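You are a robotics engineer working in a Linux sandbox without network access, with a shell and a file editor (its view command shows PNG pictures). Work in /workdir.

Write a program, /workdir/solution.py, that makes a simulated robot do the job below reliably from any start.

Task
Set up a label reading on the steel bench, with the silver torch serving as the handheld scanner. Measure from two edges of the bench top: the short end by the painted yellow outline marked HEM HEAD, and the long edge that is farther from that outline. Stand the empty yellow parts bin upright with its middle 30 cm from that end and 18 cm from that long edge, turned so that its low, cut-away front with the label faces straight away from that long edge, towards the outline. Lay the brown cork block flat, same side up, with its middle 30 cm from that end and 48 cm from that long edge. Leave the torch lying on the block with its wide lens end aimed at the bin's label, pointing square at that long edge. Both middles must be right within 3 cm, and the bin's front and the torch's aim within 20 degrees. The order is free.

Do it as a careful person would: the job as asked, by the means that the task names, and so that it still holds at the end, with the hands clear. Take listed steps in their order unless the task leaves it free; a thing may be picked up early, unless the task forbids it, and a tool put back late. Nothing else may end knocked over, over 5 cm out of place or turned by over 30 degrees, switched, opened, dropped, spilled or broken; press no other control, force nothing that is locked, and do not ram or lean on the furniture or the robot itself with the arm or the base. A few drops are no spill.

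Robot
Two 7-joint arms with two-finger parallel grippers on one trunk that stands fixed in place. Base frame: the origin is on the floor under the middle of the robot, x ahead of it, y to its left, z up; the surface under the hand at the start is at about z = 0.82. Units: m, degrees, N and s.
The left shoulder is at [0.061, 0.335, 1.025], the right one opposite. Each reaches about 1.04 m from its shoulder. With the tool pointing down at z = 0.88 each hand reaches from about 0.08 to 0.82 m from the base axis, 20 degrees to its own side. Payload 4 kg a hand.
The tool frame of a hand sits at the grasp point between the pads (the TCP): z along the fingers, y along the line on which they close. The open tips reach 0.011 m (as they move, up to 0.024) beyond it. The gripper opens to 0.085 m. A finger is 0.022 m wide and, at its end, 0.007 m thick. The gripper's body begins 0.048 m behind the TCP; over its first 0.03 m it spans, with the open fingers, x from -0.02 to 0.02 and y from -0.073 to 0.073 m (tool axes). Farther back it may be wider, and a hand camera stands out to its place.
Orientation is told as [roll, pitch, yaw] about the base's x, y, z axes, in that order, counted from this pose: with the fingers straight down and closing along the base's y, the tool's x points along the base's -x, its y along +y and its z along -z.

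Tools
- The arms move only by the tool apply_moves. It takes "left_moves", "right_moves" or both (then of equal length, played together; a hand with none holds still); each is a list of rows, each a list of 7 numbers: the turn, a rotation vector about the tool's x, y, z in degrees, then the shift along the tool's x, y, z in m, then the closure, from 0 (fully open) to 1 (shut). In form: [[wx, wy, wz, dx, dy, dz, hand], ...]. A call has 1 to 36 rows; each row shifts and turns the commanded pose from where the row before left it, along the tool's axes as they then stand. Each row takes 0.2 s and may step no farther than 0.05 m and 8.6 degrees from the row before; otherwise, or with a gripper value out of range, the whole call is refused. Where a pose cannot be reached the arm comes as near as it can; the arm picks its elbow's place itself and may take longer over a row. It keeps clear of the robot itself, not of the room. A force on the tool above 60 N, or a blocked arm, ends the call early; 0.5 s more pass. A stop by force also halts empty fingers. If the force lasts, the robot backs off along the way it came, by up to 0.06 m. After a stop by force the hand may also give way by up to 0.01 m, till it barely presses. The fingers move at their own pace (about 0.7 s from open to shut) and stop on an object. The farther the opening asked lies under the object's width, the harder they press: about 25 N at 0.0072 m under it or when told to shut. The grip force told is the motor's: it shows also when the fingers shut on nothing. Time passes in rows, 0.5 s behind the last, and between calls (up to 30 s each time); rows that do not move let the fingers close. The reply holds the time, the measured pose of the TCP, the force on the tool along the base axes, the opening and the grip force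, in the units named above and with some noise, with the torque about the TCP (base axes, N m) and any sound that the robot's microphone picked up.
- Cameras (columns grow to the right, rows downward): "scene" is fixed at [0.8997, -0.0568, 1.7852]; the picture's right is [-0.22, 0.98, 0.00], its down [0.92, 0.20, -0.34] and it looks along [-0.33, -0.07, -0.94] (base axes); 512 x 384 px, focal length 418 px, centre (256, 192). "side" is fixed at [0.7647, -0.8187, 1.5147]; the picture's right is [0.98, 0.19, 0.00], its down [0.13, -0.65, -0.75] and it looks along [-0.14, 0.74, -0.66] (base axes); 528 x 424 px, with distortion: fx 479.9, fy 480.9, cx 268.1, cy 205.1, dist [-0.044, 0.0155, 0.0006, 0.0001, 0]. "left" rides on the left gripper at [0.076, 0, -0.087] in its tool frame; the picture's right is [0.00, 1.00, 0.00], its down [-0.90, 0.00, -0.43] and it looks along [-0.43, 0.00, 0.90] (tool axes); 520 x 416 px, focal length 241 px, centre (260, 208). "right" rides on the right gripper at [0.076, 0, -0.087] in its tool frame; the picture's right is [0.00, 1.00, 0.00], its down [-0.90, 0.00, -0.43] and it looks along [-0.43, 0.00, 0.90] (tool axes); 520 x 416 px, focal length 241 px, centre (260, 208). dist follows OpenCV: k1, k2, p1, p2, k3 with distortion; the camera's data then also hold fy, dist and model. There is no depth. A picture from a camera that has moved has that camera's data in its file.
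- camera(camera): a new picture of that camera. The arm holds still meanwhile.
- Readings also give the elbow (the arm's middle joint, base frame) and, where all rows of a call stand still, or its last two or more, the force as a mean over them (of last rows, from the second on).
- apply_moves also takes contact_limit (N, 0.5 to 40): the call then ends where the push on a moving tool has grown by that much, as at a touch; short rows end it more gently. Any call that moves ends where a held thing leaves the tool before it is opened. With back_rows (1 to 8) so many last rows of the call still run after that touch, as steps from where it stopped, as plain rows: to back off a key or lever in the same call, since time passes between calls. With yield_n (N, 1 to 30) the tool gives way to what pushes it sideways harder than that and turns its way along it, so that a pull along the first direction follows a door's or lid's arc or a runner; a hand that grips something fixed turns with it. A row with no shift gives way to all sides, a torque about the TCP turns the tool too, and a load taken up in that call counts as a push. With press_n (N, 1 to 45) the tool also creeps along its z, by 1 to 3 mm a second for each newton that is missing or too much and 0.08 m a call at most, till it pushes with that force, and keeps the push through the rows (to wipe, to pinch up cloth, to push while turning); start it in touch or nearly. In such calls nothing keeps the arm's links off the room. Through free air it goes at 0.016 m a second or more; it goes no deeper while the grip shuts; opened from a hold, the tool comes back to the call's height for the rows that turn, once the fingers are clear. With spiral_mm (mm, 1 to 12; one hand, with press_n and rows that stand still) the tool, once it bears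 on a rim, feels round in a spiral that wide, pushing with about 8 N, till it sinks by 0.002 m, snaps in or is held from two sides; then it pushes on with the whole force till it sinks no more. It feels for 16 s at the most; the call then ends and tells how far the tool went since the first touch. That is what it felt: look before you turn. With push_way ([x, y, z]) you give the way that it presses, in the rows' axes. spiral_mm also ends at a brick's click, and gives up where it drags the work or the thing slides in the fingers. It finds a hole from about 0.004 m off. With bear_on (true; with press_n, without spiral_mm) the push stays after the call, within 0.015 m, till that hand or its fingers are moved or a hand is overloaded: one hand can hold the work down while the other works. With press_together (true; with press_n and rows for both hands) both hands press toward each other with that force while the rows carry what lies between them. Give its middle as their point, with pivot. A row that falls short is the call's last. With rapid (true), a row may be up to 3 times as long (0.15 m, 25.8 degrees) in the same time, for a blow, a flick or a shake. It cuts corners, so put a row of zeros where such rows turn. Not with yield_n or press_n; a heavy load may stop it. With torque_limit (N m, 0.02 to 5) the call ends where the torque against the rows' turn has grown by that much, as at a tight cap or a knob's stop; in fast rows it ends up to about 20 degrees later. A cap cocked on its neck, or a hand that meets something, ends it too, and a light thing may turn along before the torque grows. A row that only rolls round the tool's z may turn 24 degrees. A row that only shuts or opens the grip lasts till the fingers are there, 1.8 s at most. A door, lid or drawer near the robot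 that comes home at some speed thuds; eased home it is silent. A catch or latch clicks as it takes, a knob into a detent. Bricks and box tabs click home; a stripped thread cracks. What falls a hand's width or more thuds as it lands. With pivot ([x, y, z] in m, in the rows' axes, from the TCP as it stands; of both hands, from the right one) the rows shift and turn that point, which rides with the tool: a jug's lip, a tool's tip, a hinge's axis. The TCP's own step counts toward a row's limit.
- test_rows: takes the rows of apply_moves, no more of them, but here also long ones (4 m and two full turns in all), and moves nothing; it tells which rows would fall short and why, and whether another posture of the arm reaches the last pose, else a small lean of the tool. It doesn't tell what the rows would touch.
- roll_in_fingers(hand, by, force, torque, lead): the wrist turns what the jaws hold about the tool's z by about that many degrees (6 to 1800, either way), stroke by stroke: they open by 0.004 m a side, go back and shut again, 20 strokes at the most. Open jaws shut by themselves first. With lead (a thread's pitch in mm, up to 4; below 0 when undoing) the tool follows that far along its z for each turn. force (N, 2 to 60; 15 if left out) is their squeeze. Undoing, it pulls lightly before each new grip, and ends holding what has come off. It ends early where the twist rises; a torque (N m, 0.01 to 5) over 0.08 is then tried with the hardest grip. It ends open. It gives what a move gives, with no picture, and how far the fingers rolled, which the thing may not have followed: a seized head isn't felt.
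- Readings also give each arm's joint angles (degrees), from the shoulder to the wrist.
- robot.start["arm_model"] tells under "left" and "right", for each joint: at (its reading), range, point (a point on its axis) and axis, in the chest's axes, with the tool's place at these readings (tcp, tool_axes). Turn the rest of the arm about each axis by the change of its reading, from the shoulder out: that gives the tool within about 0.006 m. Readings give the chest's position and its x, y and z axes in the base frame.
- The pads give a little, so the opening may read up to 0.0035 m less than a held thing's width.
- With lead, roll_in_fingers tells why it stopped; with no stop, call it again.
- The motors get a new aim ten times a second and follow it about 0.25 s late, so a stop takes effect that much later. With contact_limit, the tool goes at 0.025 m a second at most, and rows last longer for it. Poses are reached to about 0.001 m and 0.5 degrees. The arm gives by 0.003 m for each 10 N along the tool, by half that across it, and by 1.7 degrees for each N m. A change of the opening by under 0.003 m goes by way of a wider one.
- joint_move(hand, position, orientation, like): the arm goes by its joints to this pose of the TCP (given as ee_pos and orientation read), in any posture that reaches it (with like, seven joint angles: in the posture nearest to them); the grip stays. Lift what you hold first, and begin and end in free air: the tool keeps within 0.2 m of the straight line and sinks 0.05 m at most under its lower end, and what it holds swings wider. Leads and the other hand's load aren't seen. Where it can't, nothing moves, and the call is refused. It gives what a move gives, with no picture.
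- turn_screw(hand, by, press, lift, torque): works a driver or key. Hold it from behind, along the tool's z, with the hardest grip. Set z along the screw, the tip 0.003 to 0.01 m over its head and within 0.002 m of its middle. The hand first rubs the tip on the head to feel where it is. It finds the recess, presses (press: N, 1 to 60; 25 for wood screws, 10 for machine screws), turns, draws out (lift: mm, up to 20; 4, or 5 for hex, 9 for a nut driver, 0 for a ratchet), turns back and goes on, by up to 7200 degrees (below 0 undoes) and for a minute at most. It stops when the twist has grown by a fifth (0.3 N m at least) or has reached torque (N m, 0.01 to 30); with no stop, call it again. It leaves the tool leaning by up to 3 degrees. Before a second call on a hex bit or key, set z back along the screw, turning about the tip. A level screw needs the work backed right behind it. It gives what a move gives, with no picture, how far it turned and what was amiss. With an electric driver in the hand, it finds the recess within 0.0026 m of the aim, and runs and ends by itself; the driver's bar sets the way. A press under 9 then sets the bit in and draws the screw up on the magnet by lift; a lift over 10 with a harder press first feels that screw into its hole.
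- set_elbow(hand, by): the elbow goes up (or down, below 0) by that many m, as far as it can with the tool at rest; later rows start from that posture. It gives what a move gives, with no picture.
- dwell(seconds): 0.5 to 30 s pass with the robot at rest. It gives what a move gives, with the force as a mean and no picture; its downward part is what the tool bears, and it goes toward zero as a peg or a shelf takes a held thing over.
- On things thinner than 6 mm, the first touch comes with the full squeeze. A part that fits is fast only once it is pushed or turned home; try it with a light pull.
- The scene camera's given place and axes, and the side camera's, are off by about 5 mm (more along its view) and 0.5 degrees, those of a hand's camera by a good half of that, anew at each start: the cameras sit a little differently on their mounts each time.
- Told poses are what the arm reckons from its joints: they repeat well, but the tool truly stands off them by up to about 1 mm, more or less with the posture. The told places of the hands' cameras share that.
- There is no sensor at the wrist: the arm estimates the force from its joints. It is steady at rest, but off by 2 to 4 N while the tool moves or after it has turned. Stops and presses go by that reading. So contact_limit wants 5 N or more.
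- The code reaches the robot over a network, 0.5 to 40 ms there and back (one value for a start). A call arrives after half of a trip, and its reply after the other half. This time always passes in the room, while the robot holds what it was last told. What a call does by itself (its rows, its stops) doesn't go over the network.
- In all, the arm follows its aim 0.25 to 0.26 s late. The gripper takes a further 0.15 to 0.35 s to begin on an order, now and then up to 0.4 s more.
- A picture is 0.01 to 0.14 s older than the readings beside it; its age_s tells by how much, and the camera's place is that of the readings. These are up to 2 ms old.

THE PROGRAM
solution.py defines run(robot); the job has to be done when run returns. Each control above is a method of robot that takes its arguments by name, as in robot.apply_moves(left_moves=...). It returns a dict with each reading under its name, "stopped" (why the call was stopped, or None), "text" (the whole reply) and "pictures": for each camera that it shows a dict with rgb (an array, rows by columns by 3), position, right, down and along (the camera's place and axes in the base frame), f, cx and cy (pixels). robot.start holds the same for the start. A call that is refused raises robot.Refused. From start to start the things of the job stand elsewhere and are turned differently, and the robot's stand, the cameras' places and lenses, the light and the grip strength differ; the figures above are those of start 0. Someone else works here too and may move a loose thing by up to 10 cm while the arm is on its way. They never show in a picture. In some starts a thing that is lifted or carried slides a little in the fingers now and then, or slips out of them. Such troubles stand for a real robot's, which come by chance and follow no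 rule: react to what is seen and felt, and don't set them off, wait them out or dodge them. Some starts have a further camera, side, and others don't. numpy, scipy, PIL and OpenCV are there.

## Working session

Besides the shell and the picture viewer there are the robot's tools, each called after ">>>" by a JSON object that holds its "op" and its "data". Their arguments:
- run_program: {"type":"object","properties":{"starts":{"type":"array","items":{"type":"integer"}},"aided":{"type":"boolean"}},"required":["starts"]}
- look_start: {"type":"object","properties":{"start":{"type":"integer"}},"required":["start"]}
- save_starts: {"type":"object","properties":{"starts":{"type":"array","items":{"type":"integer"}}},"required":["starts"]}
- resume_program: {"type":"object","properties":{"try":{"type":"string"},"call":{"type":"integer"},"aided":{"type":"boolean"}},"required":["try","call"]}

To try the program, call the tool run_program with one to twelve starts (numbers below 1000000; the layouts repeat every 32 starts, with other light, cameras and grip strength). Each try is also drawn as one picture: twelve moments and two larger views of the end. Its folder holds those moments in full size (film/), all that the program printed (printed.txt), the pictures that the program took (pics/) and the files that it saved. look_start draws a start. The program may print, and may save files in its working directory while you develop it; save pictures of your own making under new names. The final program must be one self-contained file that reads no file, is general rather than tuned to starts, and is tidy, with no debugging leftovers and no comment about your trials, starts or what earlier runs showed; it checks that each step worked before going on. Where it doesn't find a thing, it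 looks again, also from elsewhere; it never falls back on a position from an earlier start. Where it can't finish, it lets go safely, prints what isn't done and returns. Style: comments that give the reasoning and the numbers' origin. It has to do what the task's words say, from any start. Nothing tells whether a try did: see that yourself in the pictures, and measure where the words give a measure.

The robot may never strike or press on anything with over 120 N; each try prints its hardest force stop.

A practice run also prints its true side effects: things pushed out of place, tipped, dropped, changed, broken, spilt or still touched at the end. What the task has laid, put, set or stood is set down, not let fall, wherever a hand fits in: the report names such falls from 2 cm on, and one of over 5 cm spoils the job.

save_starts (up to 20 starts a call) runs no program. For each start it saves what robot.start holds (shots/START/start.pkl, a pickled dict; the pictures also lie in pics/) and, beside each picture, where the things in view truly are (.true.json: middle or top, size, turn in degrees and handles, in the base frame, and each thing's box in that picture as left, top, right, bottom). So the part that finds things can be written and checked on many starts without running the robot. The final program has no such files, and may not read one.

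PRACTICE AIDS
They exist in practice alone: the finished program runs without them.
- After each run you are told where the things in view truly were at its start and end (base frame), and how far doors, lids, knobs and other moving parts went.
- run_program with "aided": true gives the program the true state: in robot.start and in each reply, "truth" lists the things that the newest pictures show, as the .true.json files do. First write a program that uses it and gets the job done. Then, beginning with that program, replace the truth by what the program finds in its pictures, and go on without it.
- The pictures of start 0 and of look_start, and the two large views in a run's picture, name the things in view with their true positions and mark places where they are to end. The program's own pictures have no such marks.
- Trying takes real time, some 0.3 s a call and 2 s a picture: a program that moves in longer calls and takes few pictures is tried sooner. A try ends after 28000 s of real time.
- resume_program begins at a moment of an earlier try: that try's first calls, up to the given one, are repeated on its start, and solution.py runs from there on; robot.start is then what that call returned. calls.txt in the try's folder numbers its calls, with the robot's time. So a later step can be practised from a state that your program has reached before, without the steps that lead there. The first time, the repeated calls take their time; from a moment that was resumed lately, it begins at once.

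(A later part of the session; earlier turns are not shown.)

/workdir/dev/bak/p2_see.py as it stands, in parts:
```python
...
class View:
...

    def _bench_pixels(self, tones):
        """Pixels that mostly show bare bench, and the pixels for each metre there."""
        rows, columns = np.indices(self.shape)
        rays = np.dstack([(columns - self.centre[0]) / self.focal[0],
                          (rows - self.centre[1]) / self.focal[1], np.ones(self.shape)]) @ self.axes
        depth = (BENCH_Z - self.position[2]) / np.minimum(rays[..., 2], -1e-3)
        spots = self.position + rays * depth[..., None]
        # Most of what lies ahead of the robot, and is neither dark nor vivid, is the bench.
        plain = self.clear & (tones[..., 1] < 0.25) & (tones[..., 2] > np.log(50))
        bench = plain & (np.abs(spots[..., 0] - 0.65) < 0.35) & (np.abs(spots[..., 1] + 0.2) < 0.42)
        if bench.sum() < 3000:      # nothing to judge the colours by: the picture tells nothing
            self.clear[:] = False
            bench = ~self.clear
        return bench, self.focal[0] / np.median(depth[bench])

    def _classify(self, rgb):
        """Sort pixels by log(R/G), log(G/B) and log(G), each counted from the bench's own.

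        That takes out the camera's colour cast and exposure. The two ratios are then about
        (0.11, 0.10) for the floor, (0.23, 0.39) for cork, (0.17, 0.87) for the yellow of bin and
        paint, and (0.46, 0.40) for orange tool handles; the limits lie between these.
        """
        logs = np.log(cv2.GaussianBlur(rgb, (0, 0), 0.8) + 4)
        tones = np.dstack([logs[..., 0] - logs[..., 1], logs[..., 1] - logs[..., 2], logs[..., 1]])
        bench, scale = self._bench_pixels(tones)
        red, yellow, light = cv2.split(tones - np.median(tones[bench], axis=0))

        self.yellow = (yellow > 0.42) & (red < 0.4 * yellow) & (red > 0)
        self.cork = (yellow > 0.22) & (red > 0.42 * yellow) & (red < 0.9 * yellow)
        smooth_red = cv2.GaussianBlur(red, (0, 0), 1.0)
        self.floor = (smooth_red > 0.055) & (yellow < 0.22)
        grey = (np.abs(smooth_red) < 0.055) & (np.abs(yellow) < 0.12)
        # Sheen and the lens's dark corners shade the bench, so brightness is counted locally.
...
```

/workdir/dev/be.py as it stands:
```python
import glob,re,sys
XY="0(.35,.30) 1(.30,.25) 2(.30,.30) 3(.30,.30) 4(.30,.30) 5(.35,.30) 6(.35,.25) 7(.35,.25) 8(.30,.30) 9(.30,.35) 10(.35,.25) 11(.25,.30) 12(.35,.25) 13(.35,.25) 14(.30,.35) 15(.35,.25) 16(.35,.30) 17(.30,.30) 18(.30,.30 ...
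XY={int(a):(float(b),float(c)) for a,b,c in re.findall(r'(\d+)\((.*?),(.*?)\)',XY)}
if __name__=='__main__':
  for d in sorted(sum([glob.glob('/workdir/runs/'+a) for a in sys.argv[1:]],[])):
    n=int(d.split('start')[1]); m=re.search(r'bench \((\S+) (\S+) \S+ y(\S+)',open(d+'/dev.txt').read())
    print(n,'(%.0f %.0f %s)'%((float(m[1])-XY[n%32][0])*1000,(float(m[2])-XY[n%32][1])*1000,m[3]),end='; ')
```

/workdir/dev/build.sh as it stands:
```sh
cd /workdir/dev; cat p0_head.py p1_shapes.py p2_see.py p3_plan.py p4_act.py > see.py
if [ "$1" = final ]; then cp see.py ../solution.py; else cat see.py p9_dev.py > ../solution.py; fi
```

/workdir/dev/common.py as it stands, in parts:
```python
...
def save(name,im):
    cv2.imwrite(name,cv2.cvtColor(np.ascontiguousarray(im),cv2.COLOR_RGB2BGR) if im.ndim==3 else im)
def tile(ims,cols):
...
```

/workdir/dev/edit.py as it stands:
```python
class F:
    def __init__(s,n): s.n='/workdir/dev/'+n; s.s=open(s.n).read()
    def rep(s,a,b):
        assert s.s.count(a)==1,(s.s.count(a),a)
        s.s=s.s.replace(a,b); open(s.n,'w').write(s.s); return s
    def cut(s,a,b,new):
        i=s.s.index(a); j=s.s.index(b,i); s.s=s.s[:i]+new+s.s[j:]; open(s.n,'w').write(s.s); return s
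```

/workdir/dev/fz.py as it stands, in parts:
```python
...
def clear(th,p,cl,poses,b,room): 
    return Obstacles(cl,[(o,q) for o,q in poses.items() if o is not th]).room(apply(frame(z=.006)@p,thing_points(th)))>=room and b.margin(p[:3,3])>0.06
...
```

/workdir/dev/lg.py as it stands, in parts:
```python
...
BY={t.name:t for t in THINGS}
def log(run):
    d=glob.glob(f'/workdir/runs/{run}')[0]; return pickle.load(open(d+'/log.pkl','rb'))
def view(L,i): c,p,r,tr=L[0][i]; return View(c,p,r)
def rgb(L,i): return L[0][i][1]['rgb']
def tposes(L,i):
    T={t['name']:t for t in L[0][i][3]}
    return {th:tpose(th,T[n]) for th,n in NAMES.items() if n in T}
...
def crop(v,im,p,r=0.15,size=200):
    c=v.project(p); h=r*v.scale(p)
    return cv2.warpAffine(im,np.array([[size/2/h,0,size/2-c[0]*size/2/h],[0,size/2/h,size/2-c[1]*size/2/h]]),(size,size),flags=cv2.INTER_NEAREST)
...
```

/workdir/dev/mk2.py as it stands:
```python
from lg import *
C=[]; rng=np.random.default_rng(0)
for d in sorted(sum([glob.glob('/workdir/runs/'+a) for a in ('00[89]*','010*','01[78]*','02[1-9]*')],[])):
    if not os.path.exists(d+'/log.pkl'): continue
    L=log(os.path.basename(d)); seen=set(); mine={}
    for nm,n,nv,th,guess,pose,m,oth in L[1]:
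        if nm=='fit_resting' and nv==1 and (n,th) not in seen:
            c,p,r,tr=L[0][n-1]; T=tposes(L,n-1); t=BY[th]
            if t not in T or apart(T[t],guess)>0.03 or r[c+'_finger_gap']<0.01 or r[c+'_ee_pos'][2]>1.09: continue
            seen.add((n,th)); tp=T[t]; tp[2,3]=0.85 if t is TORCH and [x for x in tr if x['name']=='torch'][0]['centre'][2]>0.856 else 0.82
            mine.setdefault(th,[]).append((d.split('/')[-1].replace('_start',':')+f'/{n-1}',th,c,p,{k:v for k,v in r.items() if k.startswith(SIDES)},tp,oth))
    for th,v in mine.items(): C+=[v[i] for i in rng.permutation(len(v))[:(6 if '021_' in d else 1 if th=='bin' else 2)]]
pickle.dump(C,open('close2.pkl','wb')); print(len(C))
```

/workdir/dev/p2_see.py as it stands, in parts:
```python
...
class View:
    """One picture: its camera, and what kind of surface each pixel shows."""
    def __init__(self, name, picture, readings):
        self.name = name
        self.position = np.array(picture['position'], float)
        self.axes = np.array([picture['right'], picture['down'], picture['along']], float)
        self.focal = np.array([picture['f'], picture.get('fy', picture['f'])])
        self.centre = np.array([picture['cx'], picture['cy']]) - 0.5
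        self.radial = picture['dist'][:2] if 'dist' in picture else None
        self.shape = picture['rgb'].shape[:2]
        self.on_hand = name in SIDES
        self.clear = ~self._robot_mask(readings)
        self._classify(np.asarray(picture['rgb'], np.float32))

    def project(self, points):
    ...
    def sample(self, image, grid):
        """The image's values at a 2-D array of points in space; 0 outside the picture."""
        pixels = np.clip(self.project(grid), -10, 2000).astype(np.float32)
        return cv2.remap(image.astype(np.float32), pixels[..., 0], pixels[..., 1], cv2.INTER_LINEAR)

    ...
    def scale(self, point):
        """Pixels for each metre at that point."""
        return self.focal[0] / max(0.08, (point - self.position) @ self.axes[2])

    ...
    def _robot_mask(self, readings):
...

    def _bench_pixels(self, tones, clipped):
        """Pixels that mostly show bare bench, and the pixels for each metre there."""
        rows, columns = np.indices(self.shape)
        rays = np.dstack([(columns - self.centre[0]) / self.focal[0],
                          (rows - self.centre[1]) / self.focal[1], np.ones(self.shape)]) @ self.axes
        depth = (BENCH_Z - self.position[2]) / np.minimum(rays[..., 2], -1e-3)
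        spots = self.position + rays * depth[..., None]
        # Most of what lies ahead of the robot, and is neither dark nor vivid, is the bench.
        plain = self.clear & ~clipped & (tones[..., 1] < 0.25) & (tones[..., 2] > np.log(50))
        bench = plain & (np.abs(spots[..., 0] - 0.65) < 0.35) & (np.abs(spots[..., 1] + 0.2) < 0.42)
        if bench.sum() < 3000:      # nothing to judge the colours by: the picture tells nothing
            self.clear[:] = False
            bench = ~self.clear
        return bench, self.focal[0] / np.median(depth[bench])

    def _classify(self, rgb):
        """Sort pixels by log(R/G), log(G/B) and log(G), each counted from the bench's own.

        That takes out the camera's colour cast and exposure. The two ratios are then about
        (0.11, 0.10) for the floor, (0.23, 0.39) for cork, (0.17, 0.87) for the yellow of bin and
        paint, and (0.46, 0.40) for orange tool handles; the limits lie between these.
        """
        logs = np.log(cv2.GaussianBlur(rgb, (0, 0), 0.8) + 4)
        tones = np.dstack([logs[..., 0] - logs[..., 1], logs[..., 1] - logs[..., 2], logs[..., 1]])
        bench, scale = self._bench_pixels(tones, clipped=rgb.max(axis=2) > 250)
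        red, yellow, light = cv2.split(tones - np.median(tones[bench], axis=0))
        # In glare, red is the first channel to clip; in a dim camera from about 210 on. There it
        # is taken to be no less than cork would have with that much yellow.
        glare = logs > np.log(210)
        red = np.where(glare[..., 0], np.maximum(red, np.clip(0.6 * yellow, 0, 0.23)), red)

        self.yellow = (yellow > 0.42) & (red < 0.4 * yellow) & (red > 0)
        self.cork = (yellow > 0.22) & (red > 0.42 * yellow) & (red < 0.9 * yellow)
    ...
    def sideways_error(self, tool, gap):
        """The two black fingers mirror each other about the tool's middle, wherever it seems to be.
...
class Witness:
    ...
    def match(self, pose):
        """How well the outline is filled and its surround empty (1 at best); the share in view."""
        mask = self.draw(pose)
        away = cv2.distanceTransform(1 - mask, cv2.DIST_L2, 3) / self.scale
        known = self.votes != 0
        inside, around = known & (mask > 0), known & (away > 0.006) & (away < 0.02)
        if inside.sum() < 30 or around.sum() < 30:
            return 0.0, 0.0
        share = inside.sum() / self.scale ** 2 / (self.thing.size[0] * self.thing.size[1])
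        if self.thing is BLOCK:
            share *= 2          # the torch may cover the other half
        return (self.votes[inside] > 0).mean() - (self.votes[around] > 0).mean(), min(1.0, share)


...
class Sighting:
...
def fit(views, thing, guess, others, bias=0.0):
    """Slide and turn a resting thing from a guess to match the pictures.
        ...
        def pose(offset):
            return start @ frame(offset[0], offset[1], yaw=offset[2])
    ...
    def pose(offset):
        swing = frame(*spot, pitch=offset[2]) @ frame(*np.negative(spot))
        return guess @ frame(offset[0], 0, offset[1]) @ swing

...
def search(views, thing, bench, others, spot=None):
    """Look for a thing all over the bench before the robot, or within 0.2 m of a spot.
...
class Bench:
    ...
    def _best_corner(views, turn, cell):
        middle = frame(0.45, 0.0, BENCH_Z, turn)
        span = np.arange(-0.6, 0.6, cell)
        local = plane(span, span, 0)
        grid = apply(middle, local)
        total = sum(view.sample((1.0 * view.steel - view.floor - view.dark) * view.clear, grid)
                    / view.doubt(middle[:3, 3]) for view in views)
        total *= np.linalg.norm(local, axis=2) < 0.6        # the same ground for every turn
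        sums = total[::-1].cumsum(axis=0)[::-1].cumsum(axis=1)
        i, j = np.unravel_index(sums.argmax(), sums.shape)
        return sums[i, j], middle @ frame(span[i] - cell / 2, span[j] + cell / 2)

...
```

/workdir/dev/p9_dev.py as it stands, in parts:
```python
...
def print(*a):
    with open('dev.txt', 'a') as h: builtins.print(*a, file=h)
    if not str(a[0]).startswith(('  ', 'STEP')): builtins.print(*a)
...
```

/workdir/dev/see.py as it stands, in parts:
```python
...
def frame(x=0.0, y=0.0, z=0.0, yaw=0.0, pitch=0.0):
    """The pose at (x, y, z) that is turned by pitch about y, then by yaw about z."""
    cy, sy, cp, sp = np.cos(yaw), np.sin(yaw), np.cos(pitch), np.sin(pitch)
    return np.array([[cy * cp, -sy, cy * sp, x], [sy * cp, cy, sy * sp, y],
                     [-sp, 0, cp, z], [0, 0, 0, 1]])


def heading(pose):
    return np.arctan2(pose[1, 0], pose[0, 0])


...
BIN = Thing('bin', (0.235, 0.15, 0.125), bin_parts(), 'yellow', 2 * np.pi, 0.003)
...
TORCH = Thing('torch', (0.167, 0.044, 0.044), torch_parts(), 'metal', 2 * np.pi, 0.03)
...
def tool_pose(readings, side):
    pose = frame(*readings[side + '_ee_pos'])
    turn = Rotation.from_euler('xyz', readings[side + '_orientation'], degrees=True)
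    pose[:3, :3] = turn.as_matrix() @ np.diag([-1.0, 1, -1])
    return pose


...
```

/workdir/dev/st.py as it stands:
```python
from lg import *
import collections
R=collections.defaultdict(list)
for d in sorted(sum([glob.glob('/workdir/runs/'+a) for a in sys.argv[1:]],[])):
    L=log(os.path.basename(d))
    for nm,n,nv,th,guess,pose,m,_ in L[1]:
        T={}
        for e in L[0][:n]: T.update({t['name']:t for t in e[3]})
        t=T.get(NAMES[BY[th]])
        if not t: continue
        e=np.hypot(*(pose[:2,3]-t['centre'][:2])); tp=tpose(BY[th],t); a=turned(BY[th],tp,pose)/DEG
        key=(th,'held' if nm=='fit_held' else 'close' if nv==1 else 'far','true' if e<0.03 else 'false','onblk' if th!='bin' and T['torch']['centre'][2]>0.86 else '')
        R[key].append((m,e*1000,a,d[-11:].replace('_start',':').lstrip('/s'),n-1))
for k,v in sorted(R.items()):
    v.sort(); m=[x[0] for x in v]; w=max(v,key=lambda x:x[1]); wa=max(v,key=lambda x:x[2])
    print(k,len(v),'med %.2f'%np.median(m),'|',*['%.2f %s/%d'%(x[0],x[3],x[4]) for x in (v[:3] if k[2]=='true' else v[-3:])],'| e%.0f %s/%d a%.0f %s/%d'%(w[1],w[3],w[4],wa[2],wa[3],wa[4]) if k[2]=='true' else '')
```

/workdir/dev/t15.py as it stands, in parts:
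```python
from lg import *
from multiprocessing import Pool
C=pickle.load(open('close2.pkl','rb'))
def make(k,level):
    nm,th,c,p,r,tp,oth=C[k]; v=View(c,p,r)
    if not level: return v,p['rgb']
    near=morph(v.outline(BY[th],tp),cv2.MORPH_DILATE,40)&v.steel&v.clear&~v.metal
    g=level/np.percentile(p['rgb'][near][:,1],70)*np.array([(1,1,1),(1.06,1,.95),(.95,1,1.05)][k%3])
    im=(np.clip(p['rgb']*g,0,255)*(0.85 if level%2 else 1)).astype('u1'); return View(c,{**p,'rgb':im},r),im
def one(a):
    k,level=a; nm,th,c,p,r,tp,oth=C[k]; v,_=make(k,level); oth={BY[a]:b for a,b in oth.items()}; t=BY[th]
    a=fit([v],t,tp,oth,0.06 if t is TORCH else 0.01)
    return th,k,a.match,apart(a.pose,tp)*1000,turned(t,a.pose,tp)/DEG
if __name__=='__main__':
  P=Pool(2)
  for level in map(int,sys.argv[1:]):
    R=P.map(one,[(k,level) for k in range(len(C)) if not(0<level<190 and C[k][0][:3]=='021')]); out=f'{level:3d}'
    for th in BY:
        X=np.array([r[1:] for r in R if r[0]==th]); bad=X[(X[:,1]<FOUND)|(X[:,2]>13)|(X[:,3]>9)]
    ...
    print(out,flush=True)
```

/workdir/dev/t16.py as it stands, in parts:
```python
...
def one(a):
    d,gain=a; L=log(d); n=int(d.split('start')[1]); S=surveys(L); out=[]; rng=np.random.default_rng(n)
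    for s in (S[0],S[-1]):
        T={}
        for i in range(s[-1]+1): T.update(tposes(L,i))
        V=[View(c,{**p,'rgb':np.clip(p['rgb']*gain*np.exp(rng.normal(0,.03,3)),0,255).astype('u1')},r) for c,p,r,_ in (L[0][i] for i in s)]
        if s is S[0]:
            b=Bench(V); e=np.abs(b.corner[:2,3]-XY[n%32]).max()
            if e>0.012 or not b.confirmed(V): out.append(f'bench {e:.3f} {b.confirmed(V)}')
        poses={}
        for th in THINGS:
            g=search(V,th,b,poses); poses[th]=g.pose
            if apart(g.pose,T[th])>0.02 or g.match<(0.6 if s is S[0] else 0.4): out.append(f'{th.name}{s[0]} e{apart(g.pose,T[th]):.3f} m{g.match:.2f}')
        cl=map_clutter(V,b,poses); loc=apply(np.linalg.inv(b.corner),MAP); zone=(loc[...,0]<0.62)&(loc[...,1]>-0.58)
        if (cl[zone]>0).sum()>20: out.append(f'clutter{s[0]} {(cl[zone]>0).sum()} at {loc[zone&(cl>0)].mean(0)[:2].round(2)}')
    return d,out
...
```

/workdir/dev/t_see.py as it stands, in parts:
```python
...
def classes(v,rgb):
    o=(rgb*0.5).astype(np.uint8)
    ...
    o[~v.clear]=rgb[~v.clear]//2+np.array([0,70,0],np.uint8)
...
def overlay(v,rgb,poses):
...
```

View /workdir/dev/t.png

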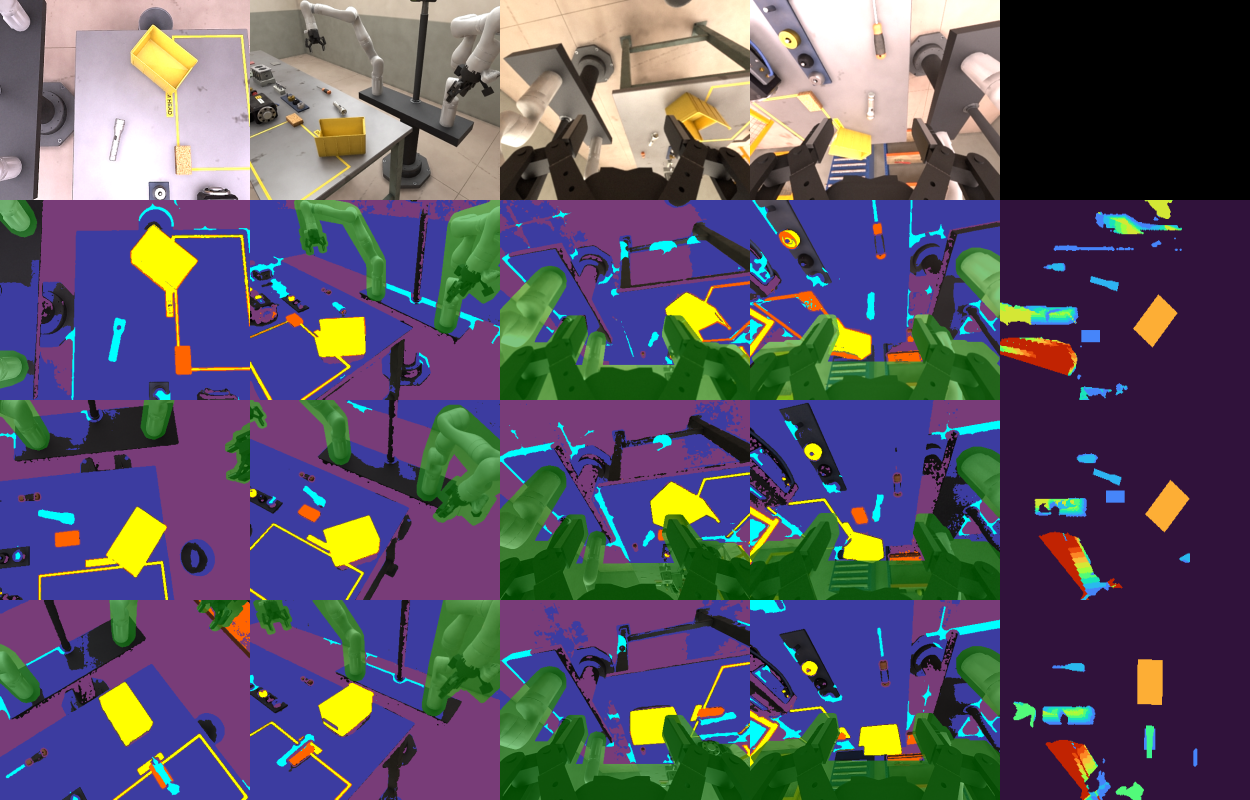

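```bash
cd /workdir/dev; export OMP_NUM_THREADS=1 OPENBLAS_NUM_THREADS=1
cat > e.py <<'EOF'
from edit import F
f=F('p2_see.py')
f.rep("    def _bench_pixels(self, tones, clipped):","    def _bench_pixels(self, tones):")
f.rep("        plain = self.clear & ~clipped & (tones","        plain = self.faithful & (tones")
f.rep("self._bench_pixels(tones, clipped=rgb.max(axis=2) > 250)","self._bench_pixels(tones)")
f.rep("""        self.clear = ~self._robot_mask(readings)
""","""        self.clear = ~self._robot_mask(readings)
        self.faithful = self.clear & (picture['rgb'].max(axis=2) < 250)     # no channel is clipped
""")
f.rep("            self.clear[:] = False\n","            self.clear[:] = self.faithful[:] = False\n")
f.rep("""        total = sum(view.sample((1.0 * view.steel - view.floor - view.dark) * view.clear, grid)
""","""        total = sum(view.sample((1.0 * view.steel - view.floor - view.dark) * view.faithful, grid)
""")
f=F('t16.py')
f.rep("g=search(V,th,b,poses);","g=search(V,th,b,poses) if s is S[0] else fit(V,th,frame(*T[th][:2,3],.85 if T[th][2,3]>.835 else .82,heading(T[th])),poses,1.0);")
f.rep("(loc[...,0]<0.62)&(loc[...,1]>-0.58)","(loc[...,0]<0.56)&(loc[...,1]>-0.55)")
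EOF
python3 e.py; sh build.sh; timeout 570 python3 t16.py 1 1.35 0.7
```

```text
gain 1.0 26: torch47 e0.032 m0.38; 5044: clutter40 47 at [ 0.55 -0.02]; 5053: torch74 e0.011 m0.37;
gain 1.35 13: clutter51 23 at [ 0.51 -0.02]; 5: clutter0 23 at [ 0.43 -0.34]; 26: torch47 e0.029 m0.42; 5044: bench 0.018 True; 5053: torch74 e0.011 m0.38;
gain 0.7 26: torch47 e0.032 m0.38; 8: clutter26 55 at [ 0.49 -0.02]; 5044: clutter40 47 at [ 0.55 -0.02]; 5053: torch74 e0.011 m0.38;
```

>>> {"op": "run_program", "data": {"starts": [3213,5005,5020,5033,5039,5051,5022,5014,5015,5016,5017,5018], "aided": true}}

```text
start 3213: the program ran to its end; ended at 164 s after 101 calls; force stops 0; side effects: none; picture: runs/022_start3213/film.png
truly, at the start (base frame, m): parts bin middle [0.734, 0.081, 0.882], turned 50.0 degrees; sanding block middle [0.814, -0.308, 0.835], turned -90.0 degrees; torch middle [0.535, -0.226, 0.842], turned 76.0 degrees; cross screwdriver middle [0.45, -0.569, 0.835], turned -90.0 degrees; 58 mm bevelled hem roller middle [0.71, -0.43, 0.845], turned -90.0 degrees; 50 mm bevelled hem roller middle [0.71, -0.503, 0.845], turned -90.0 degrees
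truly, at the end (base frame, m): parts bin middle [0.527, -0.044, 0.882], turned 90.0 degrees; sanding block middle [0.831, -0.047, 0.835], turned -180.0 degrees; torch middle [0.838, -0.051, 0.871], turned 180.0 degrees; cross screwdriver middle [0.45, -0.569, 0.835], turned -90.0 degrees; 50 mm flat hem roller middle [0.71, -0.577, 0.845], turned -90.0 degrees; 50 mm bevelled hem roller middle [0.71, -0.503, 0.845], turned -90.0 degrees; roller rack middle [0.71, -0.54, 0.843], turned -90.0 degrees; 58 mm bevelled hem roller middle [0.71, -0.43, 0.845], turned -90.0 degrees; locating pin middle [0.71, -0.759, 0.868], turned -90.0 degrees
The bin, the block and the torch are in place.

start 5005: the program ran to its end; ended at 205 s after 129 calls; force stops 0; side effects: none; picture: runs/022_start5005/film.png
truly, at the start (base frame, m): parts bin middle [0.734, 0.081, 0.882], turned 50.0 degrees; sanding block middle [0.814, -0.308, 0.835], turned -90.0 degrees; torch middle [0.535, -0.226, 0.842], turned 76.0 degrees
truly, at the end (base frame, m): parts bin middle [0.525, -0.051, 0.882], turned 90.0 degrees; sanding block middle [0.827, -0.052, 0.835], turned 179.0 degrees; torch middle [0.834, -0.053, 0.871], turned 179.0 degrees; cross screwdriver middle [0.45, -0.569, 0.835], turned -90.0 degrees; 50 mm flat hem roller middle [0.71, -0.577, 0.845], turned -90.0 degrees; 50 mm bevelled hem roller middle [0.71, -0.503, 0.845], turned -90.0 degrees; roller rack middle [0.71, -0.54, 0.843], turned -90.0 degrees; 58 mm bevelled hem roller middle [0.71, -0.43, 0.845], turned -90.0 degrees; locating pin middle [0.71, -0.759, 0.868], turned -90.0 degrees
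The bin, the block and the torch are in place.

start 5020: the program ran to its end; ended at 189 s after 112 calls; force stops 0; side effects: none; picture: runs/022_start5020/film.png
truly, at the start (base frame, m): parts bin middle [0.684, 0.045, 0.882], turned 50.0 degrees; sanding block middle [0.715, -0.176, 0.835], turned -90.0 degrees; torch middle [0.586, -0.323, 0.842], turned -96.0 degrees
truly, at the end (base frame, m): parts bin middle [0.532, -0.055, 0.882], turned 90.0 degrees; sanding block middle [0.832, -0.055, 0.835], turned -180.0 degrees; torch middle [0.843, -0.054, 0.871], turned 179.0 degrees; cross screwdriver middle [0.45, -0.588, 0.835], turned -90.0 degrees; 50 mm flat hem roller middle [0.71, -0.577, 0.845], turned -90.0 degrees; 50 mm bevelled hem roller middle [0.71, -0.503, 0.845], turned -90.0 degrees; roller rack middle [0.71, -0.54, 0.843], turned -90.0 degrees; 58 mm bevelled hem roller middle [0.71, -0.43, 0.845], turned -90.0 degrees; locating pin middle [0.71, -0.759, 0.868], turned -90.0 degrees
Looking again: the right hand was stopped: stopped in row 8 (right hand): the held thing left the tool; the commanded pose is now the measured one.
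The bin, the block and the torch are in place.

start 5033: the program ran to its end; ended at 177 s after 104 calls; force stops 0; side effects: none; picture: runs/022_start5033/film.png
truly, at the start (base frame, m): parts bin middle [0.641, 0.178, 0.882], turned 50.0 degrees; sanding block middle [0.632, -0.06, 0.835], turned -90.0 degrees; torch middle [0.451, -0.084, 0.842], turned 135.0 degrees; 58 mm bevelled hem roller middle [0.66, -0.33, 0.845], turned -90.0 degrees; cross screwdriver middle [0.4, -0.474, 0.835], turned -90.0 degrees; 50 mm bevelled hem roller middle [0.66, -0.403, 0.845], turned -90.0 degrees
truly, at the end (base frame, m): parts bin middle [0.479, 0.047, 0.882], turned 90.0 degrees; sanding block middle [0.784, 0.046, 0.835], turned 180.0 degrees; torch middle [0.792, 0.045, 0.871], turned 180.0 degrees; cross screwdriver middle [0.4, -0.474, 0.835], turned -90.0 degrees; locating pin middle [0.66, -0.659, 0.868], turned -90.0 degrees; 50 mm flat hem roller middle [0.66, -0.477, 0.845], turned -90.0 degrees; 50 mm bevelled hem roller middle [0.66, -0.403, 0.845], turned -90.0 degrees; roller rack middle [0.66, -0.44, 0.843], turned -90.0 degrees; pin block middle [0.66, -0.715, 0.837], turned -90.0 degrees; 58 mm bevelled hem roller middle [0.66, -0.33, 0.845], turned -90.0 degrees
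The bin, the block and the torch are in place.

start 5039: the program ran to its end; ended at 148 s after 88 calls; force stops 0; side effects: none; picture: runs/022_start5039/film.png
truly, at the start (base frame, m): parts bin middle [0.669, 0.074, 0.882], turned 50.0 degrees; sanding block middle [0.62, -0.247, 0.835], turned -90.0 degrees; torch middle [0.497, -0.365, 0.842], turned 115.0 degrees
truly, at the end (base frame, m): parts bin middle [0.521, -0.047, 0.882], turned 90.0 degrees; sanding block middle [0.833, -0.047, 0.835], turned 180.0 degrees; torch middle [0.84, -0.045, 0.871], turned 180.0 degrees; cross screwdriver middle [0.45, -0.588, 0.835], turned -90.0 degrees; 50 mm flat hem roller middle [0.71, -0.577, 0.845], turned -90.0 degrees; 50 mm bevelled hem roller middle [0.71, -0.503, 0.845], turned -90.0 degrees; roller rack middle [0.71, -0.54, 0.843], turned -90.0 degrees; 58 mm bevelled hem roller middle [0.71, -0.43, 0.845], turned -90.0 degrees; locating pin middle [0.71, -0.759, 0.868], turned -90.0 degrees
The bin, the block and the torch are in place.

start 5051: the program ran to its end; ended at 142 s after 80 calls; force stops 0; side effects: none; picture: runs/022_start5051/film.png
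truly, at the start (base frame, m): parts bin middle [0.708, 0.097, 0.882], turned 50.0 degrees; sanding block middle [0.654, -0.172, 0.835], turned -90.0 degrees; torch middle [0.533, -0.125, 0.842], turned -136.0 degrees; cross screwdriver middle [0.4, -0.377, 0.835], turned -90.0 degrees; 58 mm bevelled hem roller middle [0.66, -0.38, 0.845], turned -90.0 degrees; 50 mm bevelled hem roller middle [0.66, -0.453, 0.845], turned -90.0 degrees
truly, at the end (base frame, m): parts bin middle [0.475, -0.003, 0.882], turned 91.0 degrees; sanding block middle [0.775, -0.004, 0.835], turned 179.0 degrees; torch middle [0.783, -0.005, 0.871], turned 179.0 degrees; 50 mm flat hem roller middle [0.66, -0.527, 0.845], turned -90.0 degrees; cross screwdriver middle [0.4, -0.377, 0.835], turned -90.0 degrees; 50 mm bevelled hem roller middle [0.66, -0.453, 0.845], turned -90.0 degrees; locating pin middle [0.66, -0.709, 0.868], turned -90.0 degrees; roller rack middle [0.66, -0.49, 0.843], turned -90.0 degrees; locating pin middle [0.66, -0.746, 0.868], turned -90.0 degrees; 58 mm bevelled hem roller middle [0.66, -0.38, 0.845], turned -90.0 degrees; locating pin middle [0.66, -0.784, 0.868], turned -90.0 degrees; pin block middle [0.66, -0.765, 0.837], turned -90.0 degrees
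Looking again: the torch is not where it was.
The bin, the block and the torch are in place.

start 5022: the program ran to its end; ended at 206 s after 121 calls; force stops 0; side effects: none; picture: runs/022_start5022/film.png
truly, at the start (base frame, m): parts bin middle [0.659, 0.044, 0.882], turned 50.0 degrees; sanding block middle [0.68, -0.189, 0.835], turned -90.0 degrees; torch middle [0.489, -0.244, 0.842], turned 80.0 degrees; 58 mm bevelled hem roller middle [0.66, -0.38, 0.845], turned -90.0 degrees; cross screwdriver middle [0.4, -0.495, 0.835], turned -90.0 degrees; 50 mm bevelled hem roller middle [0.66, -0.453, 0.845], turned -90.0 degrees; roller rack middle [0.66, -0.49, 0.843], turned -90.0 degrees; 50 mm flat hem roller middle [0.66, -0.527, 0.845], turned -90.0 degrees
truly, at the end (base frame, m): parts bin middle [0.484, -0.005, 0.882], turned 90.0 degrees; sanding block middle [0.792, -0.008, 0.835], turned 180.0 degrees; torch middle [0.801, -0.004, 0.871], turned -179.0 degrees; cross screwdriver middle [0.4, -0.495, 0.835], turned -90.0 degrees; 50 mm flat hem roller middle [0.66, -0.527, 0.845], turned -90.0 degrees; 50 mm bevelled hem roller middle [0.66, -0.453, 0.845], turned -90.0 degrees; locating pin middle [0.66, -0.709, 0.868], turned -90.0 degrees; roller rack middle [0.66, -0.49, 0.843], turned -90.0 degrees; 58 mm bevelled hem roller middle [0.66, -0.38, 0.845], turned -90.0 degrees; pin block middle [0.66, -0.765, 0.837], turned -90.0 degrees
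Looking again: the left hand was stopped: stopped in row 13 (left hand): the held thing left the tool; the commanded pose is now the measured one.
Looking again: the left hand was stopped: stopped in row 10 (left hand): the held thing left the tool; the commanded pose is now the measured one.
Looking again: the left hand was stopped: stopped in row 5 (left hand): the held thing left the tool; the commanded pose is now the measured one.
The bin, the block and the torch are in place.

start 5014: the program ran to its end; ended at 138 s after 82 calls; force stops 0; side effects: none; picture: runs/022_start5014/film.png
truly, at the start (base frame, m): parts bin middle [0.671, 0.065, 0.882], turned 50.0 degrees; sanding block middle [0.782, -0.152, 0.835], turned -90.0 degrees; torch middle [0.53, -0.237, 0.842], turned 108.0 degrees; cross screwdriver middle [0.483, -0.45, 0.835], turned -90.0 degrees; 58 mm bevelled hem roller middle [0.66, -0.38, 0.845], turned -90.0 degrees; 50 mm bevelled hem roller middle [0.66, -0.453, 0.845], turned -90.0 degrees
truly, at the end (base frame, m): parts bin middle [0.486, -0.005, 0.882], turned 89.0 degrees; sanding block middle [0.786, -0.007, 0.835], turned 179.0 degrees; torch middle [0.796, -0.009, 0.871], turned 179.0 degrees; cross screwdriver middle [0.483, -0.45, 0.835], turned -90.0 degrees; 50 mm flat hem roller middle [0.66, -0.527, 0.845], turned -90.0 degrees; 50 mm bevelled hem roller middle [0.66, -0.453, 0.845], turned -90.0 degrees; locating pin middle [0.66, -0.709, 0.868], turned -90.0 degrees; roller rack middle [0.66, -0.49, 0.843], turned -90.0 degrees; 58 mm bevelled hem roller middle [0.66, -0.38, 0.845], turned -90.0 degrees; pin block middle [0.66, -0.765, 0.837], turned -90.0 degrees
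The bin, the block and the torch are in place.

start 5015: the program ran to its end; ended at 150 s after 92 calls; force stops 0; side effects: none; picture: runs/022_start5015/film.png
truly, at the start (base frame, m): parts bin middle [0.621, 0.185, 0.882], turned 50.0 degrees; sanding block middle [0.683, -0.205, 0.835], turned -90.0 degrees; torch middle [0.456, -0.149, 0.842], turned 132.0 degrees; cross screwdriver middle [0.492, -0.45, 0.835], turned -90.0 degrees; 58 mm bevelled hem roller middle [0.66, -0.38, 0.845], turned -90.0 degrees; 50 mm bevelled hem roller middle [0.66, -0.453, 0.845], turned -90.0 degrees; roller rack middle [0.66, -0.49, 0.843], turned -90.0 degrees; 50 mm flat hem roller middle [0.66, -0.527, 0.845], turned -90.0 degrees
truly, at the end (base frame, m): parts bin middle [0.482, -0.003, 0.882], turned 90.0 degrees; sanding block middle [0.787, -0.002, 0.835], turned 180.0 degrees; torch middle [0.796, -0.005, 0.871], turned 179.0 degrees; cross screwdriver middle [0.492, -0.45, 0.835], turned -90.0 degrees; 50 mm flat hem roller middle [0.66, -0.527, 0.845], turned -90.0 degrees; 50 mm bevelled hem roller middle [0.66, -0.453, 0.845], turned -90.0 degrees; locating pin middle [0.66, -0.709, 0.868], turned -90.0 degrees; roller rack middle [0.66, -0.49, 0.843], turned -90.0 degrees; locating pin middle [0.66, -0.746, 0.868], turned -90.0 degrees; 58 mm bevelled hem roller middle [0.66, -0.38, 0.845], turned -90.0 degrees; locating pin middle [0.66, -0.784, 0.868], turned -90.0 degrees; pin block middle [0.66, -0.765, 0.837], turned -90.0 degrees
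The bin, the block and the torch are in place.

start 5016: the program ran to its end; ended at 147 s after 85 calls; force stops 0; side effects: none; picture: runs/022_start5016/film.png
truly, at the start (base frame, m): parts bin middle [0.563, 0.122, 0.882], turned 50.0 degrees; sanding block middle [0.648, -0.238, 0.835], turned -90.0 degrees; torch middle [0.375, -0.278, 0.842], turned -140.0 degrees; 58 mm bevelled hem roller middle [0.61, -0.38, 0.845], turned -90.0 degrees; 50 mm bevelled hem roller middle [0.61, -0.453, 0.845], turned -90.0 degrees; roller rack middle [0.61, -0.49, 0.843], turned -90.0 degrees; cross screwdriver middle [0.35, -0.527, 0.835], turned -90.0 degrees; 50 mm flat hem roller middle [0.61, -0.527, 0.845], turned -90.0 degrees
truly, at the end (base frame, m): parts bin middle [0.428, 0.0, 0.882], turned 90.0 degrees; sanding block middle [0.736, 0.002, 0.835], turned 180.0 degrees; torch middle [0.742, 0.002, 0.871], turned 180.0 degrees; cross screwdriver middle [0.35, -0.527, 0.835], turned -90.0 degrees; 50 mm flat hem roller middle [0.61, -0.527, 0.845], turned -90.0 degrees; 50 mm bevelled hem roller middle [0.61, -0.453, 0.845], turned -90.0 degrees; locating pin middle [0.61, -0.709, 0.868], turned -90.0 degrees; roller rack middle [0.61, -0.49, 0.843], turned -90.0 degrees; 58 mm bevelled hem roller middle [0.61, -0.38, 0.845], turned -90.0 degrees; pin block middle [0.61, -0.765, 0.837], turned -90.0 degrees
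The bin, the block and the torch are in place.

start 5017: the program ran to its end; ended at 173 s after 106 calls; force stops 0; side effects: none; picture: runs/022_start5017/film.png
truly, at the start (base frame, m): parts bin middle [0.639, 0.124, 0.882], turned 50.0 degrees; sanding block middle [0.608, -0.145, 0.835], turned -90.0 degrees; torch middle [0.445, -0.263, 0.842], turned 12.0 degrees; 58 mm bevelled hem roller middle [0.66, -0.38, 0.845], turned -90.0 degrees; cross screwdriver middle [0.4, -0.513, 0.835], turned -90.0 degrees; 50 mm bevelled hem roller middle [0.66, -0.453, 0.845], turned -90.0 degrees
truly, at the end (base frame, m): parts bin middle [0.481, -0.001, 0.882], turned 90.0 degrees; sanding block middle [0.791, -0.003, 0.835], turned -178.0 degrees; torch middle [0.802, -0.002, 0.871], turned 180.0 degrees; cross screwdriver middle [0.4, -0.513, 0.835], turned -90.0 degrees; 50 mm flat hem roller middle [0.66, -0.527, 0.845], turned -90.0 degrees; 50 mm bevelled hem roller middle [0.66, -0.453, 0.845], turned -90.0 degrees; locating pin middle [0.66, -0.709, 0.868], turned -90.0 degrees; roller rack middle [0.66, -0.49, 0.843], turned -90.0 degrees; 58 mm bevelled hem roller middle [0.66, -0.38, 0.845], turned -90.0 degrees; pin block middle [0.66, -0.765, 0.837], turned -90.0 degrees
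The bin, the block and the torch are in place.

start 5018: the program ran to its end; ended at 237 s after 146 calls; force stops 0; side effects: none; picture: runs/022_start5018/film.png
truly, at the start (base frame, m): parts bin middle [0.694, 0.129, 0.882], turned 50.0 degrees; sanding block middle [0.776, -0.251, 0.835], turned -90.0 degrees; torch middle [0.544, -0.136, 0.842], turned -149.0 degrees; cross screwdriver middle [0.495, -0.5, 0.835], turned -90.0 degrees
truly, at the end (base frame, m): parts bin middle [0.523, -0.049, 0.882], turned 90.0 degrees; sanding block middle [0.831, -0.049, 0.835], turned -180.0 degrees; torch middle [0.842, -0.049, 0.871], turned 179.0 degrees; cross screwdriver middle [0.495, -0.5, 0.835], turned -90.0 degrees; 50 mm flat hem roller middle [0.71, -0.577, 0.845], turned -90.0 degrees; 50 mm bevelled hem roller middle [0.71, -0.503, 0.845], turned -90.0 degrees; roller rack middle [0.71, -0.54, 0.843], turned -90.0 degrees; 58 mm bevelled hem roller middle [0.71, -0.43, 0.845], turned -90.0 degrees; locating pin middle [0.71, -0.759, 0.868], turned -90.0 degrees
Looking again: the fingers do not hold the torch as they should.
The bin, the block and the torch are in place.
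```

```bash
cd /workdir/dev; export OMP_NUM_THREADS=1 OPENBLAS_NUM_THREADS=1; python3 st.py '022*' | cut -c1-190; python3 be.py '022*'; echo; python3 - <<'EOF'
import glob,re,numpy as np
out=[]
for d in sorted(glob.glob('/workdir/runs/022*')+glob.glob('/workdir/runs/01[078]*')+glob.glob('/workdir/runs/009*')):
    F=[(np.linalg.norm(eval(m[2])),m[1]) for m in re.finditer(r'mv t(\S+).*? F (\[.*?\])',open(d+'/dev.txt').read())]
    out.append((round(max(F)[0]),d.split('/')[-1],max(F)[1]))
print(sorted(out)[-4:])
EOF
grep -h STEP ../runs/022*/dev.txt | grep -oE 'STEP [a-z]+|h0\.[0-9]+' | paste - - | sort | uniq -c
```

```text
('bin', 'close', 'true', '') 37 med 0.92 | 0.65 2:5039/5 0.67 2:5039/6 0.79 2:5039/4 | e12 2:5017/14 a1 2:3213/4
('bin', 'far', 'true', '') 96 med 0.92 | 0.54 2:5015/3 0.54 2:5039/3 0.59 2:5017/3 | e30 2:5015/3 a139 2:5039/3
('block', 'close', 'true', '') 59 med 0.92 | 0.86 2:3213/21 0.87 2:5014/19 0.87 2:5020/12 | e6 2:5016/12 a2 2:5039/12
('block', 'close', 'true', 'onblk') 12 med 0.87 | 0.81 2:3213/35 0.81 2:5017/37 0.83 2:5015/33 | e4 2:5015/33 a2 2:5039/29
('block', 'far', 'true', '') 60 med 0.83 | 0.76 2:5039/26 0.76 2:5039/19 0.79 2:5005/41 | e11 2:5033/33 a3 2:5033/33
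('block', 'far', 'true', 'onblk') 12 med 0.83 | 0.72 2:5039/33 0.76 2:5005/48 0.80 2:5051/32 | e12 2:5033/40 a3 2:5033/40
('block', 'held', 'true', '') 14 med 0.98 | 0.96 2:5014/20 0.97 2:5022/13 0.98 2:5017/21 | e8 2:5016/13 a1 2:5051/20
('torch', 'close', 'false', '') 1 med 0.00 | 0.00 2:5051/5 
('torch', 'close', 'true', '') 81 med 0.91 | 0.61 2:5020/20 0.63 2:5005/34 0.67 2:5018/19 | e11 2:5017/34 a3 2:5022/26
('torch', 'close', 'true', 'onblk') 12 med 0.84 | 0.72 2:3213/35 0.79 2:5015/33 0.83 2:5017/37 | e6 2:5020/37 a2 2:5051/28
('torch', 'far', 'false', '') 6 med 0.51 | 0.52 2:5017/3 0.56 2:5020/3 0.60 2:5020/26 
('torch', 'far', 'true', '') 63 med 0.87 | 0.78 2:5005/10 0.79 2:5018/10 0.79 2:5022/3 | e12 2:5022/31 a4 2:3213/25
('torch', 'far', 'true', 'onblk') 12 med 0.67 | 0.46 2:5039/33 0.61 2:5005/48 0.62 2:5022/45 | e12 2:3213/39 a5 2:5039/33
3213 (-1 7 -0.5); 5005 (-1 1 -0.5); 5014 (7 -3 -0.5); 5015 (2 -1 0.0); 5016 (-2 2 0.0); 5017 (5 -1 0.0); 5018 (0 1 0.0); 5020 (3 -5 0.0); 5022 (10 -3 -0.5); 5033 (2 -3 0.0); 5039 (0 4 0.0); 5051 (-7 -4 0.0); 
[(11, '022_start5051', '32.3'), (12, '017_start5009', '61.9'), (12, '017_start5031', '55.0'), (14, '017_start5053', '145.9')]
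     12 STEP bin	h0.020
      4 STEP block	h0.000
     14 STEP block	h0.020
     11 STEP torch	h0.020
     19 STEP torch	h0.045
```

```bash
cd /workdir/dev; export OMP_NUM_THREADS=1 OPENBLAS_NUM_THREADS=1; python3 - <<'EOF'
from lg import *
a=[];b=[]
for d,i,th,r in (('022_start5039',5,BIN,.2),('022_start5020',20,TORCH,.11),('022_start5005',34,TORCH,.11),('022_start5018',19,TORCH,.11)):
    L=log(d); v=view(L,i); T=tposes(L,i); q=T[th][:3,3]+(0,0,.03)
    a.append(crop(v,rgb(L,i),q,r,220)); b.append(crop(v,overlay(v,classes(v,rgb(L,i)),{th:T[th]}),q,r,220))
save('t.png',tile(a+b,4))
EOF
```

```text
(no output)
```

View /workdir/dev/t.png

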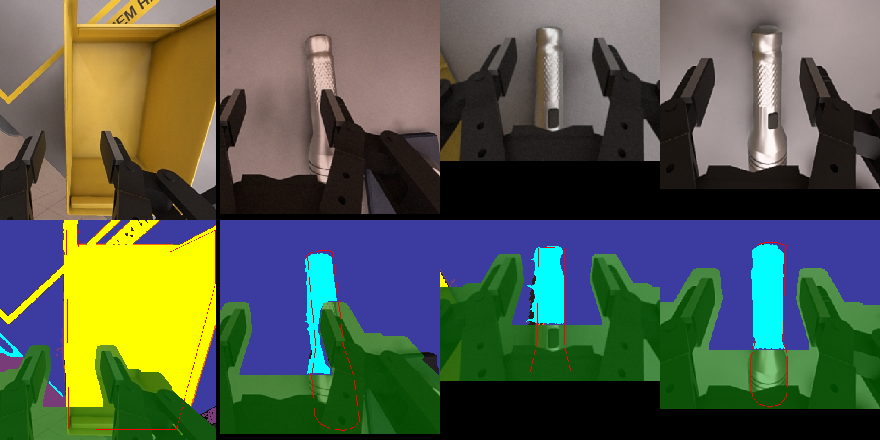

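```bash
cd /workdir/runs; for a in "022_start5005 34" "022_start5018 19" "022_start5039 5"; do set -- $a; grep -B4 -A6 "pic$2 " $1/dev.txt | sed -E 's/ q \[.*\]//; s/ F \[[^]]*\]//; s/ bench.*//; s/ p-?0.0//g' | grep -v FIND | cut -c1-135; echo; done
```

```text
  pic33 right s bin[0.525, -0.051, 0.882]y90.0t0 block[0.827, -0.052, 0.835]y179.0t0 torch[0.566, -0.251, 0.842]y149.0t0
  fit_resting torch (0.567 -0.249 0.820 y148.8) -> (0.568 -0.252 0.820 y149.5) m0.93 s165
  mv t143.8 r368 a r n1 [0.491, -0.2043, 1.0197] g 0.06 0.1 
  mv t145.5 r371 a r n5 [0.5508, -0.2409, 0.9065] g 0.06 0.1 
  pic34 right s bin[0.525, -0.051, 0.882]y90.0t0 block[0.827, -0.052, 0.835]y179.0t0 torch[0.508, -0.208, 0.842]y149.0t0
  fit_resting torch (0.568 -0.252 0.820 y149.5) -> (0.509 -0.208 0.820 y150.2) m0.63 s127
  mv t148.2 r378 a r n6 [0.4909, -0.2059, 1.0206] g 0.06 0.1 
  mv t149.6 r380 a r n1 [0.4912, -0.2061, 1.0196] g 0.0848 0.1 
  mv t151.0 r383 a r n4 [0.5277, -0.2175, 1.0202] g 0.0848 0.1 
  pic35 right s bin[0.525, -0.051, 0.882]y90.0t0 block[0.827, -0.052, 0.835]y179.0t0 torch[0.508, -0.208, 0.842]y149.0t0
  fit_resting torch (0.509 -0.208 0.820 y150.2) -> (0.507 -0.205 0.820 y150.2) m0.80 s121

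  fit_resting torch (0.612 -0.248 0.820 y-149.3) -> (0.612 -0.246 0.820 y-150.0) m0.96 s190
  mv t93.1 r226 a r n1 [0.6025, -0.2531, 1.0201] g 0.0599 0.1 
  mv t94.4 r229 a r n4 [0.6199, -0.2415, 0.9056] g 0.0599 0.1 
  pic19 right s bin[0.523, -0.049, 0.882]y90.0t0 block[0.776, -0.251, 0.835]y-90.0t0 torch[0.57, -0.283, 0.842]y-150.0t0
  fit_resting torch (0.612 -0.246 0.820 y-150.0) -> (0.569 -0.285 0.820 y-147.9) m0.67 s126
  mv t96.1 r232 a r n5 [0.6023, -0.2517, 1.0201] g 0.0599 0.0 
  mv t97.4 r235 a r n1 [0.6024, -0.2515, 1.0201] g 0.0848 0.0 
  mv t98.3 r238 a r n2 [0.5589, -0.2907, 1.0193] g 0.0848 0.1 
  pic20 right s bin[0.523, -0.049, 0.882]y90.0t0 block[0.776, -0.251, 0.835]y-90.0t0 torch[0.553, -0.296, 0.842]y-150.0t0

  pic4 left s bin[0.669, 0.074, 0.882]y50.0t0 block[0.62, -0.247, 0.835]y-90.0t0 torch[0.497, -0.365, 0.842]y115.0t0
  fit_resting bin (0.667 0.077 0.820 y-40.0) -> (0.671 0.065 0.820 y-40.0) m0.79 s1699
  mv t24.9 r60 a l n1 [0.6934, 0.1487, 1.0732] g 0.0504 0.1 
  mv t26.2 r62 a l n4 [0.7098, 0.1277, 0.986] g 0.0504 0.0 
  pic5 left s bin[0.669, 0.074, 0.882]y50.0t0 block[0.62, -0.247, 0.835]y-90.0t0 torch[0.497, -0.365, 0.842]y115.0t0
  fit_resting bin (0.671 0.065 0.820 y-40.0) -> (0.676 0.071 0.820 y-40.5) m0.65 s2297
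  mv t27.2 r66 a l n1 [0.7154, 0.1319, 0.9875] g 0.0504 0.1 
  pic6 left s bin[0.669, 0.074, 0.882]y50.0t0 block[0.62, -0.247, 0.835]y-90.0t0 torch[0.497, -0.365, 0.842]y115.0t0
  fit_resting bin (0.676 0.071 0.820 y-40.5) -> (0.676 0.071 0.820 y-40.5) m0.67 s2224
  mv t30.5 r74 a l n13 [0.7229, 0.1269, 0.9311] g 0.0504 0.0 
  mv t32.0 r78 a l n1 [0.723, 0.127, 0.9316] g 0.0032 21.3 
```

```bash
cd /workdir/dev; export OMP_NUM_THREADS=1 OPENBLAS_NUM_THREADS=1
sed -i "s/1 if th=='bin' else 2/2/" mk2.py; python3 mk2.py
cat > t17.py <<'EOF'
from t15 import *
def two(a):
    k,sd=a; nm,th,c,p,r,tp,oth=C[k]; rng=np.random.default_rng(k); v=View(c,p,r); T=tool_pose(r,c)
    v.position+=rng.normal(0,sd,3)*(1,1,1.6)@v.axes
    e=v.sideways_error(T,r[c+'_finger_gap'])
    if e[0]<0.5: v.position-=T[:3,1]*e[1]
    return th,fit([v],BY[th],tp,{BY[a]:b for a,b in oth.items()},.06).match
if __name__=='__main__':
  for sd in (0,0.003):
    R=Pool(2).map(two,[(k,sd) for k in range(len(C))]); print(sd,*[f'{th} {np.percentile([m for t,m in R if t==th],[0,3,10,50]).round(2)}' for th in BY])
EOF
python3 t17.py
cat > e.py <<'EOF'
from edit import F
f=F('p2_see.py')
f.rep("""        away = cv2.distanceTransform(1 - mask, cv2.DIST_L2, 3) / self.scale
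""","""        top = pose[:3, 3] + (0, 0, self.thing.size[2])      # there a camera's error shows most
        away = cv2.distanceTransform(1 - mask, cv2.DIST_L2, 3) / self.view.scale(top)
""")
EOF
python3 e.py; sh build.sh; python3 t17.py
```

```text
309
0 bin [0.64 0.83 0.88 0.92] block [0.86 0.87 0.89 0.92] torch [0.72 0.8  0.83 0.9 ]
0.003 bin [0.63 0.78 0.84 0.91] block [0.79 0.82 0.87 0.92] torch [0.7  0.78 0.82 0.89]
0 bin [0.75 0.89 0.9  0.95] block [0.86 0.87 0.89 0.92] torch [0.72 0.8  0.84 0.9 ]
0.003 bin [0.7  0.87 0.89 0.93] block [0.79 0.83 0.87 0.92] torch [0.7  0.78 0.83 0.89]
```

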